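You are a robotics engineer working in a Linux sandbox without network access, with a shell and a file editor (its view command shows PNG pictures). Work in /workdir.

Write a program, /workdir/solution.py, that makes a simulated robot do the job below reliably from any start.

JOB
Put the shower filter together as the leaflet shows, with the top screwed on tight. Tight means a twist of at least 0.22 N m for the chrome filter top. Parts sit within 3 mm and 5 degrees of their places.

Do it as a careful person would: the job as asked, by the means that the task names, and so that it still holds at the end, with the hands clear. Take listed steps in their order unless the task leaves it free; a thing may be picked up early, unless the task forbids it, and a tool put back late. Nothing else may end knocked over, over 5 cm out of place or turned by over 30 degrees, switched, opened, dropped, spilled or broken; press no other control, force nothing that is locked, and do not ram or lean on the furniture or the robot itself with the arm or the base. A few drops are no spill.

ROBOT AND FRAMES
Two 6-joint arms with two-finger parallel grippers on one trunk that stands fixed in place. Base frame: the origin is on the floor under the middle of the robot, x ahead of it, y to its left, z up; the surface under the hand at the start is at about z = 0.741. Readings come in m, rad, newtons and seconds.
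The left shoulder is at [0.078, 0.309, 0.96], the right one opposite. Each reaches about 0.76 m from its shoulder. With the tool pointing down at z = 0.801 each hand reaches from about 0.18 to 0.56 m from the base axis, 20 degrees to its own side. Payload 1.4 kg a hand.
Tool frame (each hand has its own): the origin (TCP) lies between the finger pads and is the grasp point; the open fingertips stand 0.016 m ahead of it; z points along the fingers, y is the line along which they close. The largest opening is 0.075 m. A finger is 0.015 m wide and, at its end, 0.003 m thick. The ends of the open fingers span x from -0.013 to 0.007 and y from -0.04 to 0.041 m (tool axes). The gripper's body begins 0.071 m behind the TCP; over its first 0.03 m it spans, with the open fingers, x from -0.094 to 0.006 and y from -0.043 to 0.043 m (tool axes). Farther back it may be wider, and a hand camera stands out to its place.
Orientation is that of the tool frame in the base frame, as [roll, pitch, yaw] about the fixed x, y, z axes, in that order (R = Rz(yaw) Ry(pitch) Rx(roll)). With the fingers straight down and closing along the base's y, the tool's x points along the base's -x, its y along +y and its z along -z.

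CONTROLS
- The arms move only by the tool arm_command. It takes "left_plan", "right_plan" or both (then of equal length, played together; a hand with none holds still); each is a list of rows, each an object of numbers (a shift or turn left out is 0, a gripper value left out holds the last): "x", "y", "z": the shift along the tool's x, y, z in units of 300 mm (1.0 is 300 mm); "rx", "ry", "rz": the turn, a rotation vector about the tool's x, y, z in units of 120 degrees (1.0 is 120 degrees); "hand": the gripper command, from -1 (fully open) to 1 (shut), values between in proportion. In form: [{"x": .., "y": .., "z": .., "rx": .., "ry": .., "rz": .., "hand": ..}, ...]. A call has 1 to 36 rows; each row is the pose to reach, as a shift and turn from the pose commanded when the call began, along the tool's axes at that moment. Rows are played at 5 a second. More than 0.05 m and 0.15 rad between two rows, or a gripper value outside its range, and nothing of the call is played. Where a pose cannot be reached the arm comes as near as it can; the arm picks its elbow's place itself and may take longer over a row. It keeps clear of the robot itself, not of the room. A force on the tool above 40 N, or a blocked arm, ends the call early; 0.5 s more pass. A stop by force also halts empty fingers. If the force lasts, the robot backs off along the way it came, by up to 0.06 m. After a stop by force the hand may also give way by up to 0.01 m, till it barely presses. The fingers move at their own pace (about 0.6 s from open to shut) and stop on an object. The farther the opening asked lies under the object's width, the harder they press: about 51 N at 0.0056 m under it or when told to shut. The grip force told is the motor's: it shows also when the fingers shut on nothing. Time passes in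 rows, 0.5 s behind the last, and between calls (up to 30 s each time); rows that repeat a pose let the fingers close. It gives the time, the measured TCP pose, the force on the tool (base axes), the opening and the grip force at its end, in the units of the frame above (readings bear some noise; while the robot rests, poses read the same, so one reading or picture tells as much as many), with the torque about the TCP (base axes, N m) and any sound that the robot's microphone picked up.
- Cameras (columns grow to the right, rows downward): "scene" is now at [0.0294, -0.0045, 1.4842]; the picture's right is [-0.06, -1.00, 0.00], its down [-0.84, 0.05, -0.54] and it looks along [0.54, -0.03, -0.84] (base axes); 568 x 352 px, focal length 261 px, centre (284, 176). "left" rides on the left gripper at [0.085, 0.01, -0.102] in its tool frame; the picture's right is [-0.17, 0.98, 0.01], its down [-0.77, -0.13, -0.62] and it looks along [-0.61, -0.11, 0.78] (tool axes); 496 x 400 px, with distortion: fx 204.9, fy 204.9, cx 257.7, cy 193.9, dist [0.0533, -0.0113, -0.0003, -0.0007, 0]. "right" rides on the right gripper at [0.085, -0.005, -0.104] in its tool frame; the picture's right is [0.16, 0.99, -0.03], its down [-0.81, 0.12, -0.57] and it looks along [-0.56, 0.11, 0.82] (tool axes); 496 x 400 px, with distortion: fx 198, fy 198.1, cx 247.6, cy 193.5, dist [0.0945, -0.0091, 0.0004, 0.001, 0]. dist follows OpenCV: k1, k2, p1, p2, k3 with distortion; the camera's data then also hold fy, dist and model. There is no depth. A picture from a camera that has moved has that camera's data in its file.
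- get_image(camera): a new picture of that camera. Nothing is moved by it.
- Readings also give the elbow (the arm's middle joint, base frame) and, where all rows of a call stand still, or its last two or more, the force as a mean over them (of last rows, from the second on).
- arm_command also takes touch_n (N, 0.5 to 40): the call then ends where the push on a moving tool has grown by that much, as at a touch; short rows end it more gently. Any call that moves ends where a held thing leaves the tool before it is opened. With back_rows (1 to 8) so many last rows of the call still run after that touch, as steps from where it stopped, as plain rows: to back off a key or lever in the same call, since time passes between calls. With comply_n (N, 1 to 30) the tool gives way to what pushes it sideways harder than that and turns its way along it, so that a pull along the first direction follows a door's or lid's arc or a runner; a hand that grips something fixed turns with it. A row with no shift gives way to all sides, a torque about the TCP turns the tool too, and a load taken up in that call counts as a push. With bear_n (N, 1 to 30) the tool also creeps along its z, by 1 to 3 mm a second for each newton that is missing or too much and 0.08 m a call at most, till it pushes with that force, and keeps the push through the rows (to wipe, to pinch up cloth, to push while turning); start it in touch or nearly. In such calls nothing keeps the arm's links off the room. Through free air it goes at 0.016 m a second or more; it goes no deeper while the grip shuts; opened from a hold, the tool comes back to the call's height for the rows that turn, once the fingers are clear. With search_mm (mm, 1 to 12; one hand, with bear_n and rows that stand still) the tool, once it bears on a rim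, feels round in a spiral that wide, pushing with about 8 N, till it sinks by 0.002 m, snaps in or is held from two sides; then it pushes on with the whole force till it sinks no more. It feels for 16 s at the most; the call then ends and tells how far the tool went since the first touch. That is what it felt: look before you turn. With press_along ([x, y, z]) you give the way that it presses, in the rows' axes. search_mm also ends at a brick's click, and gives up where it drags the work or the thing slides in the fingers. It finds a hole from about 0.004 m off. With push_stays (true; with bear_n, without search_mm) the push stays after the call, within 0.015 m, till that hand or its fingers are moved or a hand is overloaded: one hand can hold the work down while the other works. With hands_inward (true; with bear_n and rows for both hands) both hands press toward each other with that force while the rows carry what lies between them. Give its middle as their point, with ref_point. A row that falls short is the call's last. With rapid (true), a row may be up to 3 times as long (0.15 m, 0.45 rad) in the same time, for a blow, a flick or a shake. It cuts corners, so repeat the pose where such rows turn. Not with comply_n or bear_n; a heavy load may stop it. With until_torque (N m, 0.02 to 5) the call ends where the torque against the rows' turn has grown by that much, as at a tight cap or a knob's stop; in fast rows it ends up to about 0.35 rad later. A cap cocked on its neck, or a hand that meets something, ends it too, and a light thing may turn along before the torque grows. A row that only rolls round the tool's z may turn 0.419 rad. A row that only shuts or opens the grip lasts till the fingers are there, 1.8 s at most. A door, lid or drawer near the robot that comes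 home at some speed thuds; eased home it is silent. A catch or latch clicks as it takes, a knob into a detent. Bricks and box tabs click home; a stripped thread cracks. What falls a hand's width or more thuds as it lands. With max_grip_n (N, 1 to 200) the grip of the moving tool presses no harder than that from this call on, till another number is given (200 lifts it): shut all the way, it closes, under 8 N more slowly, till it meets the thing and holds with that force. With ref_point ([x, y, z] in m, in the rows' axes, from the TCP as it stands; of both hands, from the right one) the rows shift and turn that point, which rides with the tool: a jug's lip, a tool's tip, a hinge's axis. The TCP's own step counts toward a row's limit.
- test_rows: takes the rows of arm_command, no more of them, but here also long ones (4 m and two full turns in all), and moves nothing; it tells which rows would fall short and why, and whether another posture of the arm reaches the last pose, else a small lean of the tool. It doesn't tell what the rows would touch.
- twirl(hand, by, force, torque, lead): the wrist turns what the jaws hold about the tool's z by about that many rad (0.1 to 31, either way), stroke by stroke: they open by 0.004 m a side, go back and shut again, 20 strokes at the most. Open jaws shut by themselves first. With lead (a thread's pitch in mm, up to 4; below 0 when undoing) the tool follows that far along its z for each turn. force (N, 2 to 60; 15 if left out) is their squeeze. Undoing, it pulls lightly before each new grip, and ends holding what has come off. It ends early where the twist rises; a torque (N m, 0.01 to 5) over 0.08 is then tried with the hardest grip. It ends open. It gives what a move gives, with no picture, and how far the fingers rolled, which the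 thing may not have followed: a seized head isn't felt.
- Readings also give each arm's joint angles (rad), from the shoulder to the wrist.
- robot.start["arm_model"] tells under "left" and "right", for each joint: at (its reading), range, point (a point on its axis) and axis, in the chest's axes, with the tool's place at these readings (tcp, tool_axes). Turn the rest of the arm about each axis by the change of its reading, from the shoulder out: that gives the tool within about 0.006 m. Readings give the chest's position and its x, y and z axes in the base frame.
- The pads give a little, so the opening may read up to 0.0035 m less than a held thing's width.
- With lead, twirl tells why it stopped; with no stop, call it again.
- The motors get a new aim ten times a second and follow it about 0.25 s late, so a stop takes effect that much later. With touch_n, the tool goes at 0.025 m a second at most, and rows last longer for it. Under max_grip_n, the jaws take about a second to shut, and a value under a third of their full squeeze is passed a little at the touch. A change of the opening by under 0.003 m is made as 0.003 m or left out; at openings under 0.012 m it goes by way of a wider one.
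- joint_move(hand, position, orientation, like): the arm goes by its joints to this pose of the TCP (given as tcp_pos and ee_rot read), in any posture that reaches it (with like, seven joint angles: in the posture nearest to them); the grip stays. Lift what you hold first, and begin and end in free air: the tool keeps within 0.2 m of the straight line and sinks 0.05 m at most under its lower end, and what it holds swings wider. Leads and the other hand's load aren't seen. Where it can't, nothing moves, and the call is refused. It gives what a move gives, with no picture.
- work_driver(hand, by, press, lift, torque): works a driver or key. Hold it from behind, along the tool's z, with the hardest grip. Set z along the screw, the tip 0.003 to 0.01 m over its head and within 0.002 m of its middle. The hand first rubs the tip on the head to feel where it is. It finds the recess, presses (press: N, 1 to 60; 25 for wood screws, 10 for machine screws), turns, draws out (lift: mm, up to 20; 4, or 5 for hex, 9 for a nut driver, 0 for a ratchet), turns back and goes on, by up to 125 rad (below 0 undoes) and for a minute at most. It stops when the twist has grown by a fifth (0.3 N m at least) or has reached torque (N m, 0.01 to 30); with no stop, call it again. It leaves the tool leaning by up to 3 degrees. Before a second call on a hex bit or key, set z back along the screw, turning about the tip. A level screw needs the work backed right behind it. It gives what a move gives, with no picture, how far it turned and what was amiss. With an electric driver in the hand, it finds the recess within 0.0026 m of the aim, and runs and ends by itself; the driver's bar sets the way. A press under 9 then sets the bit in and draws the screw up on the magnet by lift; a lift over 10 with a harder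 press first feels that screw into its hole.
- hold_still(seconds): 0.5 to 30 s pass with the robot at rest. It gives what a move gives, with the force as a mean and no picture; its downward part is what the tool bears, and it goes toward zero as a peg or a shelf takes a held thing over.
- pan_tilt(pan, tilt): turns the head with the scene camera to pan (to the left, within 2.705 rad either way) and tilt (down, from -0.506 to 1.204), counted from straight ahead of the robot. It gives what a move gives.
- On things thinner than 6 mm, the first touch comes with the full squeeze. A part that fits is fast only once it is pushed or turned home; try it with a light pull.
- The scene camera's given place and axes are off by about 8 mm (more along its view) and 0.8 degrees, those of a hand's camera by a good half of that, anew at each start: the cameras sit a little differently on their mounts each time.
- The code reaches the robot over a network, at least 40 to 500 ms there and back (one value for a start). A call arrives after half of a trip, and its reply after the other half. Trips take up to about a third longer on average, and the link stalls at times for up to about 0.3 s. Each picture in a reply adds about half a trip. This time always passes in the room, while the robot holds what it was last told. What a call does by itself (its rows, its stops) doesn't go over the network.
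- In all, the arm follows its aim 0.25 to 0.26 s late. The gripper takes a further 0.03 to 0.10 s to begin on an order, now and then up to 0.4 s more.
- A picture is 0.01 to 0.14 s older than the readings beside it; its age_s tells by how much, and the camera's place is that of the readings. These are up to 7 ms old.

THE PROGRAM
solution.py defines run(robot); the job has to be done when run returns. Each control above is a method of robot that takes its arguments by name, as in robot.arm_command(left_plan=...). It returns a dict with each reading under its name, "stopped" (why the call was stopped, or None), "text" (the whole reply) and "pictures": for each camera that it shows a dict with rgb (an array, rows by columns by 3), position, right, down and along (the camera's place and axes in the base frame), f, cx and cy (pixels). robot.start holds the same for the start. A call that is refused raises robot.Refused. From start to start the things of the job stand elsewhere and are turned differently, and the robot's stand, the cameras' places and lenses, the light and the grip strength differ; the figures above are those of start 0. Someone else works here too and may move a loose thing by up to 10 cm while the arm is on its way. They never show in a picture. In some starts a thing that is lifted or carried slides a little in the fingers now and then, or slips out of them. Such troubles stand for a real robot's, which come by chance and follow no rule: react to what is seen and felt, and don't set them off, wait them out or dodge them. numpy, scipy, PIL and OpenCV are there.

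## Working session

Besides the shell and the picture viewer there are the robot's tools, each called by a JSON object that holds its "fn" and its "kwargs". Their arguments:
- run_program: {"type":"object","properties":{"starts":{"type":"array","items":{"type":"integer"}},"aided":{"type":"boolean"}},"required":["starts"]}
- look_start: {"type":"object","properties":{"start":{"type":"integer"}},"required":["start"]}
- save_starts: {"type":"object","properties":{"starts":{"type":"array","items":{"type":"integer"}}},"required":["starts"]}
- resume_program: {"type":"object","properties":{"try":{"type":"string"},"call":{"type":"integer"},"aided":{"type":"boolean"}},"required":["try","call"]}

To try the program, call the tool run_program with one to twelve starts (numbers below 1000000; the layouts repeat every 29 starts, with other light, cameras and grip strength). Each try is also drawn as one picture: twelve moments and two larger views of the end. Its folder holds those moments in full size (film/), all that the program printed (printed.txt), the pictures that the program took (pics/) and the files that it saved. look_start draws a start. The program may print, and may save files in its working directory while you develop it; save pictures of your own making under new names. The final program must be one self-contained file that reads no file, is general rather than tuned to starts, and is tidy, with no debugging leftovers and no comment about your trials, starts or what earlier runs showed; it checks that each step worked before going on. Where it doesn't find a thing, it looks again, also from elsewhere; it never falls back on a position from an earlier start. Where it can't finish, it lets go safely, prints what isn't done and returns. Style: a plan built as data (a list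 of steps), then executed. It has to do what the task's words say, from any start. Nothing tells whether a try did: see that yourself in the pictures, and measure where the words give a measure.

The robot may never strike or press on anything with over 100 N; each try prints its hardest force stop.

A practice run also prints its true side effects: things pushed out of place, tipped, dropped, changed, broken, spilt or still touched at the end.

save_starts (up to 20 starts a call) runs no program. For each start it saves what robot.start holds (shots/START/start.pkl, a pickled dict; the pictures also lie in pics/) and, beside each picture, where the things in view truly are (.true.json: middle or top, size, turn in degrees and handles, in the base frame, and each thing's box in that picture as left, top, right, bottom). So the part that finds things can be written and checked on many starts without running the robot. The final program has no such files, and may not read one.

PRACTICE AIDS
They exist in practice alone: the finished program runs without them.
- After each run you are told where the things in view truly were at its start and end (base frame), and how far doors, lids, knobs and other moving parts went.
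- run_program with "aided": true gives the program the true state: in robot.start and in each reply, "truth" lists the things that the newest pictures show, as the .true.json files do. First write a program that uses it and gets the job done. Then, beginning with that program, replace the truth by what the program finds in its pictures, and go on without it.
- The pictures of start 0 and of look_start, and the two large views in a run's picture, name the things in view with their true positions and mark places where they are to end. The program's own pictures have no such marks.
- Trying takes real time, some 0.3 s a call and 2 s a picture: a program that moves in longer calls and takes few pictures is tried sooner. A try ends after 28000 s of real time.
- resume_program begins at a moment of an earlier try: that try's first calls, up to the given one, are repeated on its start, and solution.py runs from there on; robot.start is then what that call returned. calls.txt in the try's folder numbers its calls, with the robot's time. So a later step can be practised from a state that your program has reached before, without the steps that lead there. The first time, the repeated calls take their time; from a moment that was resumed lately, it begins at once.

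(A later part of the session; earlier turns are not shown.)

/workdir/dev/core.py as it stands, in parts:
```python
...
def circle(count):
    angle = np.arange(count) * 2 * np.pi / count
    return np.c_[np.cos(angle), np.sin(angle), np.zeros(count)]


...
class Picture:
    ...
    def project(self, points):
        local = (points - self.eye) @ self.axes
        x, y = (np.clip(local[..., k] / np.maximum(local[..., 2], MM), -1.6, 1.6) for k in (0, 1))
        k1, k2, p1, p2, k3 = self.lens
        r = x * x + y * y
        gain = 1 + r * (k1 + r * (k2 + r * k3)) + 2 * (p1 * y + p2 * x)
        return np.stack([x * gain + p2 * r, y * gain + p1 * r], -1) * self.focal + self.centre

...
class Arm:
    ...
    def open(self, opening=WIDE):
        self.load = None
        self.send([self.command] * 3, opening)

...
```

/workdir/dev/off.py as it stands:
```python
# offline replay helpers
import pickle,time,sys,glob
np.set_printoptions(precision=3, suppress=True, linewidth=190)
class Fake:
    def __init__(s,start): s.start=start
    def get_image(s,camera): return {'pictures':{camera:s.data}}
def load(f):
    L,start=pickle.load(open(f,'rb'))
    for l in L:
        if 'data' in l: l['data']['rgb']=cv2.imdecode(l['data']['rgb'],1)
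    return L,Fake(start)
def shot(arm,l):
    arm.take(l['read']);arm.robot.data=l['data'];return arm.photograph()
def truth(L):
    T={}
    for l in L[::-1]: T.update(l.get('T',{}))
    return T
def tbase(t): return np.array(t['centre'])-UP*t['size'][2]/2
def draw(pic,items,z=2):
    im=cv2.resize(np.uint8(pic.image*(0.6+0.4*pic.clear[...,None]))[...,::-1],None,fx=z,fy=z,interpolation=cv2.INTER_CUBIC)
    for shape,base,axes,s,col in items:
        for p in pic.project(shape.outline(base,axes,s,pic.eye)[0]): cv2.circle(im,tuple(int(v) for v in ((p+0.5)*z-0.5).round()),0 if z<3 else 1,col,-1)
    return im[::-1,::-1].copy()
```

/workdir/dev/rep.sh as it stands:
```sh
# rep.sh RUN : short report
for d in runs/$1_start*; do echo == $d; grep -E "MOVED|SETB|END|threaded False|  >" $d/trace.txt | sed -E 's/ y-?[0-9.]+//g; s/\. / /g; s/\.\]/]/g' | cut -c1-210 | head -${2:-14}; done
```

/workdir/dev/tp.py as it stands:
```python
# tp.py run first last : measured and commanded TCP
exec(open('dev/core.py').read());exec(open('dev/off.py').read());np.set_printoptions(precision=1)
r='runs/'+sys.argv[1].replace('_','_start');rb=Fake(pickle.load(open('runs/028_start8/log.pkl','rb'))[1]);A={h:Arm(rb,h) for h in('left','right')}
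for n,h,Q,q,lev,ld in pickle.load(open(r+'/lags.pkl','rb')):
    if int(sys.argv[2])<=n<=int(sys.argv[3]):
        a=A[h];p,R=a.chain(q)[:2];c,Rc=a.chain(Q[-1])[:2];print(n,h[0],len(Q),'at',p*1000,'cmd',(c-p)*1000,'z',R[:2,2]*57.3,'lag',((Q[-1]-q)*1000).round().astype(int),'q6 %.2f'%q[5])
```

{"fn": "run_program", "kwargs": {"starts": [18,19,20,21], "aided": true}}

```text
start 18: the program ran to its end; ended at 1530 s after 550 calls; force stops 0; side effects: the hand isn't clear of filter top; picture: runs/041_start18/film.png
truly, at the start (base frame, m): chrome filter foot middle [0.536, 0.036, 0.792], turned -169.0 degrees; blue sealing washer middle [0.478, -0.138, 0.753], turned -114.0 degrees; mineral cartridge middle [0.608, 0.198, 0.755], turned -75.0 degrees; cotton cartridge middle [0.507, 0.161, 0.755], turned -161.0 degrees; carbon cartridge middle [0.494, 0.26, 0.755], turned 101.0 degrees; clear filter shell middle [0.552, -0.16, 0.778], turned 123.0 degrees; chrome filter top middle [0.426, -0.221, 0.763], turned 29.0 degrees; green filter tray middle [0.498, -0.194, 0.744], turned -111.0 degrees
truly, at the end (base frame, m): mineral cartridge middle [0.602, 0.182, 0.755], turned -67.0 degrees; cotton cartridge middle [0.507, 0.161, 0.755], turned -161.0 degrees; carbon cartridge middle [0.494, 0.26, 0.755], turned 101.0 degrees; clear filter shell middle [0.564, -0.163, 0.771], turned 103.0 degrees; chrome filter top middle [0.419, -0.219, 0.767], turned -4.0 degrees; green filter tray middle [0.498, -0.193, 0.744], turned -111.0 degrees; filter leaflet middle [0.752, -0.094, 0.867], turned -105.0 degrees; blue cartridge tray middle [0.537, 0.187, 0.744], turned -110.0 degrees
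fetch foot: the foot is no longer where it was
fetch foot: the foot is no longer where it was
fetch foot: the foot is no longer where it was
fetch foot: the foot is no longer where it was
fetch washer: the washer slipped out of the fingers
fetch washer: the foot is no longer where it was
fetch washer: the washer slipped out of the fingers
fetch washer: the foot is no longer where it was
fetch shell: the shell is no longer where it was
fetch top: the top is no longer where it was

start 19: the program ran to its end; ended at 1006 s after 375 calls; force stops 2, the hardest at 66 N; side effects: the hand isn't clear of filter top; picture: runs/041_start19/film.png
truly, at the start (base frame, m): chrome filter foot middle [0.488, 0.107, 0.798], turned 63.0 degrees; blue sealing washer middle [0.52, -0.057, 0.763], turned 72.0 degrees; mineral cartridge middle [0.469, 0.23, 0.764], turned -157.0 degrees; cotton cartridge middle [0.468, 0.339, 0.764], turned 87.0 degrees; carbon cartridge middle [0.588, 0.248, 0.764], turned -127.0 degrees; clear filter shell middle [0.616, -0.045, 0.785], turned -73.0 degrees; chrome filter top middle [0.542, -0.137, 0.771], turned 54.0 degrees; blue cartridge tray middle [0.538, 0.293, 0.754], turned -85.0 degrees
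truly, at the end (base frame, m): chrome filter foot middle [0.271, 0.194, 0.788], turned 42.0 degrees; blue sealing washer middle [0.243, -0.042, 0.749], turned 133.0 degrees; mineral cartridge middle [0.471, 0.222, 0.764], turned -132.0 degrees; cotton cartridge middle [0.468, 0.339, 0.764], turned 87.0 degrees; carbon cartridge middle [0.588, 0.248, 0.764], turned -127.0 degrees; clear filter shell middle [0.616, -0.045, 0.785], turned -73.0 degrees; chrome filter top middle [0.532, -0.138, 0.771], turned 92.0 degrees; green filter tray middle [0.564, -0.107, 0.754], turned -91.0 degrees; blue cartridge tray middle [0.538, 0.293, 0.754], turned -85.0 degrees; filter leaflet middle [0.799, 0.162, 0.876], turned -84.0 degrees
fetch foot: the foot is no longer where it was
fetch foot: the foot is no longer where it was
fetch foot: the foot is no longer where it was
fetch foot: the foot is no longer where it was
fetch washer: stopped in row 6 (right hand): the force on the tool passed its limit at 47 N (the readings are from after the stop); the commanded pose is now the measured one
fetch washer: stopped in row 30 (right hand): the force on the tool passed its limit at 66 N (the readings are from after the stop); the commanded pose is now the measured one
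fetch washer: a pose is out of reach
fetch washer: a pose is out of reach
lay shell: a pose is out of reach
lay shell: a pose is out of reach
lay shell: a pose is out of reach
lay shell: a pose is out of reach
fetch shell: a pose is out of reach
fetch shell: a pose is out of reach
fetch shell: a pose is out of reach
fetch shell: a pose is out of reach
lay top: the top slipped out of the fingers
lay top: the top slipped out of the fingers

start 20: the program ran to its end; ended at 1604 s after 526 calls; force stops 0; side effects: the hand isn't clear of filter top; picture: runs/041_start20/film.png
truly, at the start (base frame, m): chrome filter foot middle [0.423, 0.075, 0.796], turned -67.0 degrees; blue sealing washer middle [0.485, -0.069, 0.759], turned 78.0 degrees; carbon cartridge middle [0.452, 0.325, 0.761], turned -126.0 degrees; mineral cartridge middle [0.522, 0.303, 0.761], turned -106.0 degrees; cotton cartridge middle [0.475, 0.244, 0.761], turned -149.0 degrees; clear filter shell middle [0.581, -0.131, 0.783], turned -28.0 degrees; chrome filter top middle [0.477, -0.151, 0.768], turned -13.0 degrees; blue cartridge tray middle [0.496, 0.29, 0.75], turned -81.0 degrees; green filter tray middle [0.527, -0.113, 0.75], turned -94.0 degrees
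truly, at the end (base frame, m): chrome filter foot middle [0.418, 0.22, 0.769], turned -3.0 degrees; blue sealing washer middle [0.369, 0.276, 0.747], turned -84.0 degrees; carbon cartridge middle [0.456, 0.329, 0.761], turned -124.0 degrees; mineral cartridge middle [0.525, 0.303, 0.761], turned -138.0 degrees; cotton cartridge middle [0.504, 0.23, 0.761], turned -149.0 degrees; clear filter shell middle [0.418, -0.008, 0.783], turned -9.0 degrees; chrome filter top middle [0.475, -0.15, 0.768], turned -13.0 degrees; green filter tray middle [0.526, -0.113, 0.75], turned -93.0 degrees; filter leaflet middle [0.739, 0.044, 0.873], turned -84.0 degrees; blue cartridge tray middle [0.496, 0.29, 0.75], turned -81.0 degrees
fetch foot: the foot is no longer where it was
fetch foot: the foot is no longer where it was
fetch foot: the foot is no longer where it was
fetch foot: the foot is no longer where it was
fetch washer: the left fingers didn't get the hold they should
fetch washer: the left fingers didn't get the hold they should
fetch washer: the foot is no longer where it was
fetch washer: the foot is no longer where it was
fetch shell: the shell is no longer where it was
fetch shell: the shell is no longer where it was
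fetch shell: the shell is no longer where it was
fetch shell: the shell is no longer where it was
fetch mineral: the mineral is no longer where it was

start 21: the program ran to its end; ended at 1804 s after 588 calls; force stops 0; side effects: the hand isn't clear of filter top; filter washer was dropped, not set down; picture: runs/041_start21/film.png
truly, at the start (base frame, m): chrome filter foot middle [0.487, -0.092, 0.804], turned -46.0 degrees; blue sealing washer middle [0.442, -0.202, 0.762], turned 91.0 degrees; carbon cartridge middle [0.522, 0.115, 0.764], turned 133.0 degrees; mineral cartridge middle [0.431, 0.144, 0.764], turned 4.0 degrees; cotton cartridge middle [0.537, 0.205, 0.764], turned -180.0 degrees; clear filter shell middle [0.516, -0.231, 0.789], turned 85.0 degrees; chrome filter top middle [0.452, -0.297, 0.773], turned -100.0 degrees; green filter tray middle [0.472, -0.251, 0.753], turned -96.0 degrees; blue cartridge tray middle [0.499, 0.161, 0.753], turned -108.0 degrees
truly, at the end (base frame, m): chrome filter foot middle [0.181, 0.028, 0.77], turned 17.0 degrees; blue sealing washer middle [0.643, -0.176, 0.773], turned 91.0 degrees; carbon cartridge middle [0.522, 0.115, 0.764], turned 134.0 degrees; mineral cartridge middle [0.474, 0.154, 0.764], turned -56.0 degrees; cotton cartridge middle [0.537, 0.205, 0.764], turned -180.0 degrees; clear filter shell middle [0.332, -0.228, 0.776], turned 84.0 degrees; chrome filter top middle [0.444, -0.304, 0.777], turned -135.0 degrees; green filter tray middle [0.472, -0.252, 0.753], turned -96.0 degrees; filter leaflet middle [0.725, -0.141, 0.875], turned -85.0 degrees; blue cartridge tray middle [0.499, 0.161, 0.753], turned -108.0 degrees
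fetch foot: the foot is no longer where it was
fetch foot: the foot is no longer where it was
fetch foot: the foot is no longer where it was
fetch foot: the foot is no longer where it was
fetch washer: the foot is no longer where it was
fetch washer: the foot is no longer where it was
fetch washer: the foot is no longer where it was
fetch washer: the foot is no longer where it was
fetch shell: the shell is no longer where it was
fetch shell: the shell is no longer where it was
fetch shell: the shell is no longer where it was
fetch shell: the shell is no longer where it was
lay mineral: the mineral is no longer where it was
fetch mineral: something is in the way of the left fingers
fetch top: the top is no longer where it was
```

```bash
cd /workdir && for s in 18 19 20 21; do echo == $s; grep -E "LAID|FETCHED|SETBACK|no way| lift|  >" runs/041_start$s/trace.txt | sed -E 's/ y-?[0-9.]+//g; s/\. / /g; s/\.\]/]/g; s/is no longer where it was/gone/; s/SETBACK the/S/; s/\.[0-9]//g' | cut -c1-75 | tr '\n' '|' | cut -c1-1900; echo; done
```

```text
== 18
25 lift foot|40 no way to lay|43 LAID foot [415 31 739]|69 lift foot|71 S foot gone foo[350 86 721] t65|99 lift foot|101 S foot gone foo[350 86 721] t65|129 lift foot|131 S foot gone foo[350 86 721] t65|159 lift foot|161 S foot gone foo[350 86 721] t65|162 lift washer|181 LAID washer [341 -72 739]|183 lift washer|200 FETCHED washer|203 S washer slipped out of the fingers was[43 -277 207] t19|231 lift washer|247 FETCHED washer|277 S foot gone foo[350 86 721] t65|278 FETCHED washer|284 S washer slipped out of the fingers was[71 -159 194] t20|312 lift washer|329 FETCHED washer|359 S foot gone foo[350 86 721] t65|360 lift shell|376 no way to lay|379 LAID shell [414 -41 739]|403 lift shell|405 S shell gone she[45 -172 13] t90|431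 lift shell|446 FETCHED shell|450 lift mineral|467 no way to lay|470 LAID mineral [351 48 739]|472 lift mineral|486 FETCHED mineral|490 lift top|505 no way to lay|508 LAID top [485 -24 739]|510 lift top|513 S top gone top[165 -13 7] t180|530 lift top|546 FETCHED top|

== 19
25 lift foot|40 no way to lay|43 LAID foot [344 133 743]|69 lift foot|71 S foot gone foo[271 194 740] t65|99 lift foot|101 S foot gone foo[271 194 740] t65|129 lift foot|131 S foot gone foo[271 194 740] t65|159 lift foot|169 S foot gone foo[271 194 740] t65|170 lift washer|189 LAID washer [409 -76 742]|191 lift washer|207 FETCHED washer|235 SETBACK stopped in row 6 (right hand): the force on the tool passed its|236 FETCHED washer|237 SETBACK stopped in row 30 (right hand): the force on the tool passed it|238 FETCHED washer|239 SETBACK a pose is out of reach|240 FETCHED washer|241 SETBACK a pose is out of reach|242 lift shell|243 SETBACK a pose is out of reach|245 lift shell|246 SETBACK a pose is out of reach|248 lift shell|249 SETBACK a pose is out of reach|251 lift shell|252 SETBACK a pose is out of reach|253 lift shell|254 SETBACK a pose is out of reach|256 lift shell|257 SETBACK a pose is out of reach|259 lift shell|260 SETBACK a pose is out of reach|262 lift shell|263 SETBACK a pose is out of reach|264 lift mineral|265 SETBACK a pose is out of reach|280 no way to lay|283 LAID mineral [429 68 742]|285 lift mineral|299 FETCHED mineral|303 lift top|316 S top slipped out of the fingers top[271 -331 13] t0|320 lift top|332 S top slipped out of the fingers top[267 -332 13] t0|336 lift top|350 no way to lay|353 LAID top [405 -50 742]|357 lift top|371 FETCHED top|

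== 20
25 lift foot|40 no way to lay|43 LAID foot [435 304 741]|69 lift foot|71 S foot gone foo[418 277 746] t35|99 lift foot|101 S foot gone foo[418 277 746] t35|129 lift foot|132 S foot gone foo[418 277 746] t35|160 lift foot|163 S foot gone foo[418 277 746] t35|164 lift washer|183 LAID washer [337 171 741]|185 lift washer|199 S left fingers didn't get the hold they should|201 lift washer|215 S left fingers didn't get the hold they should|217 lift washer|234 FETCHED washer|265 S foot gone foo[418 220 710] t112|266 FETCHED washer|299 S foot gone foo[418 220 710] t112|300 lift shell|316 no way to lay|319 LAID shell [415 -3 742]|345 lift shell|348 S shell gone she[0 -228 32] t14|376 lift shell|379 S shell gone she[0 -228 32] t14|385 lift shell|390 S shell gone she[0 -228 32] t14|398 lift shell|400 S shell gone she[0 -228 32] t14|401 lift mineral|415 no way to lay|418 LAID mineral [453 108 742]|444 lift mineral|465 S mineral gone min[-68 -126 34] t180|467 lift mineral|481 FETCHED mineral|485 lift top|500 no way to lay|503 LAID top [398 -158 742]|507 lift top|522 FETCHED top|

== 21
25 lift foot|39 no way to lay|42 LAID foot [330 -18 743]|68 lift foot|70 S foot gone foo[181 27 711] t108|98 lift foot|100 S foot gone foo[181 27 711] t108|128 lift foot|130 S foot gone foo[181 28 710] t108|158 lift foot|160 S foot gone foo[181 28 710] t108|161 lift washer|181 LAID washer [471 -4 742]|183 lift washer|200 FETCHED washer|231 S foot gone foo[181 28 710] t108|232 FETCHED washer|265 S foot gone foo[181 28 710] t108|266 FETCHED washer|298 S foot gone foo[181 28 710] t108|299 FETCHED washer|332 S foot gone foo[181 28 710] t108|333 lift shell|349 no way to lay|352 LAID shell [380 -236 741]|378 lift shell|380 S shell gone she[151 -256 35] t90|399 lift shell|403 S shell gone she[151 -256 35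] t90|431 lift shell|433 S shell gone she[151 -256 35] t90|459 lift shell|463 S shell gone she[151 -256 35] t90|464 lift mineral|466 S mineral gone min[292 128 43] t0|468 lift mineral|482 no way to lay|485 LAID mineral [494 7 742]|487 lift mineral|496 SETBACK something is in the way of the left fingers|498 lift mineral|514 FETCHED mineral|518 lift top|538 LAID top [388 -309 742]|540 lift top|542 S top gone top[251 -312 29] t128|568 lift top|584 FETCHED top|
```

```bash
cd /workdir && sed -n '/^231 /,/^243 /p' runs/041_start19/trace.txt | cut -c1-230; python3 dev/tp.py 041_19 228 243; python3 dev/show.py c=4 s=400 041_18 405 433 512 532 041_20 347 378 041_21 380 401 403 433 041_19 233 238
```

```text
231 look r was77 was85 foo43 s0.960 L[8. 0.3 16.4] op47.4 q0.982 t20.1/T19
233 look r was81 was82 foo69 s0.960 L[8.2 0.3 16.7] op47.7 q0.982 t2.5/T2
235 > stops so far: 1, the hardest at 47 N
235 > stopped in row 6 (right hand): the force on the tool passed its limit at 47 N (the readings are from after the stop); the commanded pose is now the measured one
235 SETBACK stopped in row 6 (right hand): the force on the tool passed its limit at 47 N (the readings are from after the stop); the commanded pose is now the measured one top[271. -331. 13.] t0 y54.0
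235 recover
236 > stops so far: 1, the hardest at 47 N
236 pick washer
236 FETCHED washer
236 pick washer
237 > stops so far: 2, the hardest at 66 N
237 > stopped in row 30 (right hand): the force on the tool passed its limit at 66 N (the readings are from after the stop); the commanded pose is now the measured one
237 SETBACK stopped in row 30 (right hand): the force on the tool passed its limit at 66 N (the readings are from after the stop); the commanded pose is now the measured one top[271. -331. 13.] t0 y54.0
237 recover
238 > stops so far: 2, the hardest at 66 N
238 pick washer
238 FETCHED washer
238 pick washer
239 > right hand out of reach, approached as far as the arm can: row 1 (row 1: joint 4 at its end (1 is at the shoulder); short by 0.018 m and 0.087 rad)
239 > stops so far: 2, the hardest at 66 N
239 SETBACK a pose is out of reach
239 recover
240 > stops so far: 2, the hardest at 66 N
240 pick washer
240 FETCHED washer
240 pick washer
241 > right hand out of reach, approached as far as the arm can: row 1 (row 1: joint 4 at its end (1 is at the shoulder); short by 0.018 m and 0.087 rad)
241 > stops so far: 2, the hardest at 66 N
241 SETBACK a pose is out of reach
242 > stops so far: 2, the hardest at 66 N
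242 STEP lay shell clock 752 real 4822
242 pick shell
242 lift shell
243 > right hand out of reach, approached as far as the arm can: row 1 (row 1: joint 4 at its end (1 is at the shoulder); short by 0.021 m and 0.105 rad)
228 r 21 at [298.  -85.3 972.3] cmd [0.6 0.9 0.8] z [-0.5 -1.1] lag [  3   7 -12   8   5   3] q6 0.02
230 r 16 at [ 324.7 -363.4  971.5] cmd [-1.3 -0.3  1.8] z [-1.7 -0.6] lag [-3 -9  3  1 -4 -7] q6 -0.03
232 r 17 at [ 493.3 -157.7  933.5] cmd [ 3.1  1.5 -1.2] z [15.2  4. ] lag [  3   6  -4 -11   6   5] q6 0.00
236 r 2 at [309.   47.7 767.8] cmd [-0.5 -0.5 -0.5] z [ -6.9 -10.3] lag [ 0  3 -3  4 -2  0] q6 -0.02
238 r 2 at [254.1 -29.2 769.7] cmd [-0.  -0.2 -0.1] z [-19.6 -28.2] lag [-1  2 -2  2  0  0] q6 -0.03
240 r 2 at [254.1 -29.2 769.7] cmd [0. 0. 0.] z [-19.6 -28.2] lag [0 0 0 0 0 0] q6 -0.03
242 r 3 at [250.6 -25.7 770.3] cmd [ 3.5 -3.5 -0.6] z [-20.3 -27.4] lag [-4  3  0  2 20 -6] q6 -0.02
```

View /workdir/view/a.png

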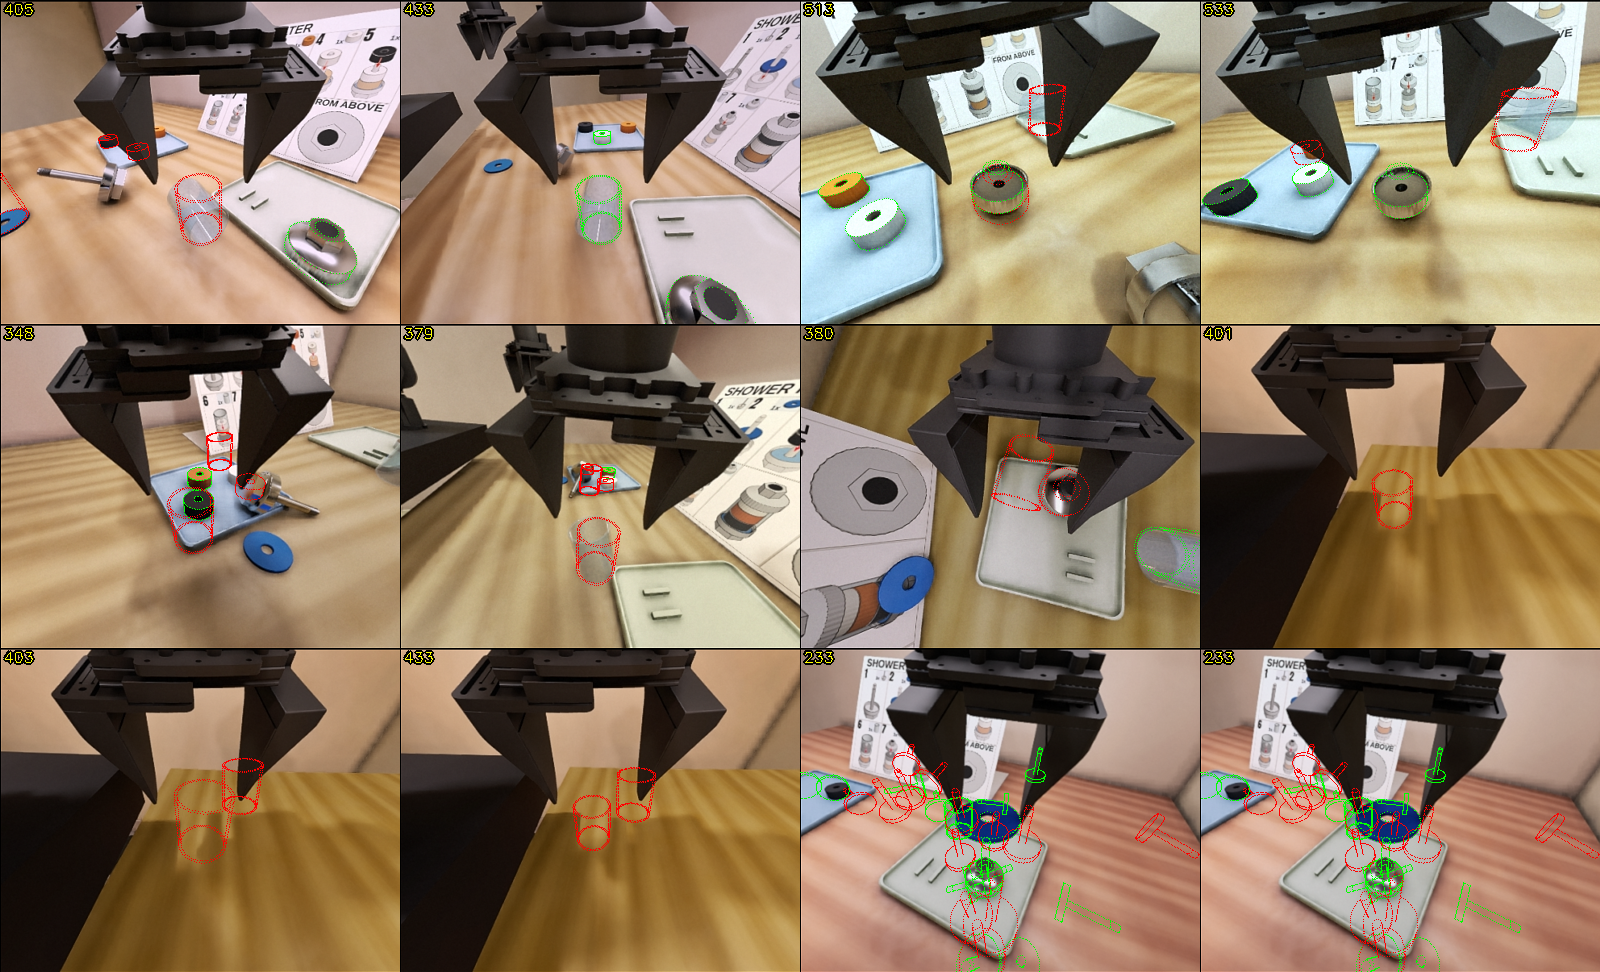

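```bash
cd /workdir && cat > /tmp/t7.py <<'E'
exec(open('dev/core.py').read());exec(open('dev/off.py').read());ims=[]
for r in('037_start13','037_start10'):
    l=[l for l in load(f'runs/{r}/log.pkl')[0] if l['cam']=='scene'][0];p=Picture(l['data']);im=cv2.resize(np.uint8(p.image)[...,::-1],None,fx=1.4,fy=1.4)
    for q in p.project(np.array([(x,y,.76) for x in np.arange(.2,.71,.1) for y in np.arange(-.5,.51,.1)])): cv2.circle(im,tuple(int(v) for v in q*1.4),1,(0,255,0),-1)
    ims.append(im)
cv2.imwrite('view/a.png',np.hstack(ims))
E
python3 /tmp/t7.py
```

```text
(no output)
```

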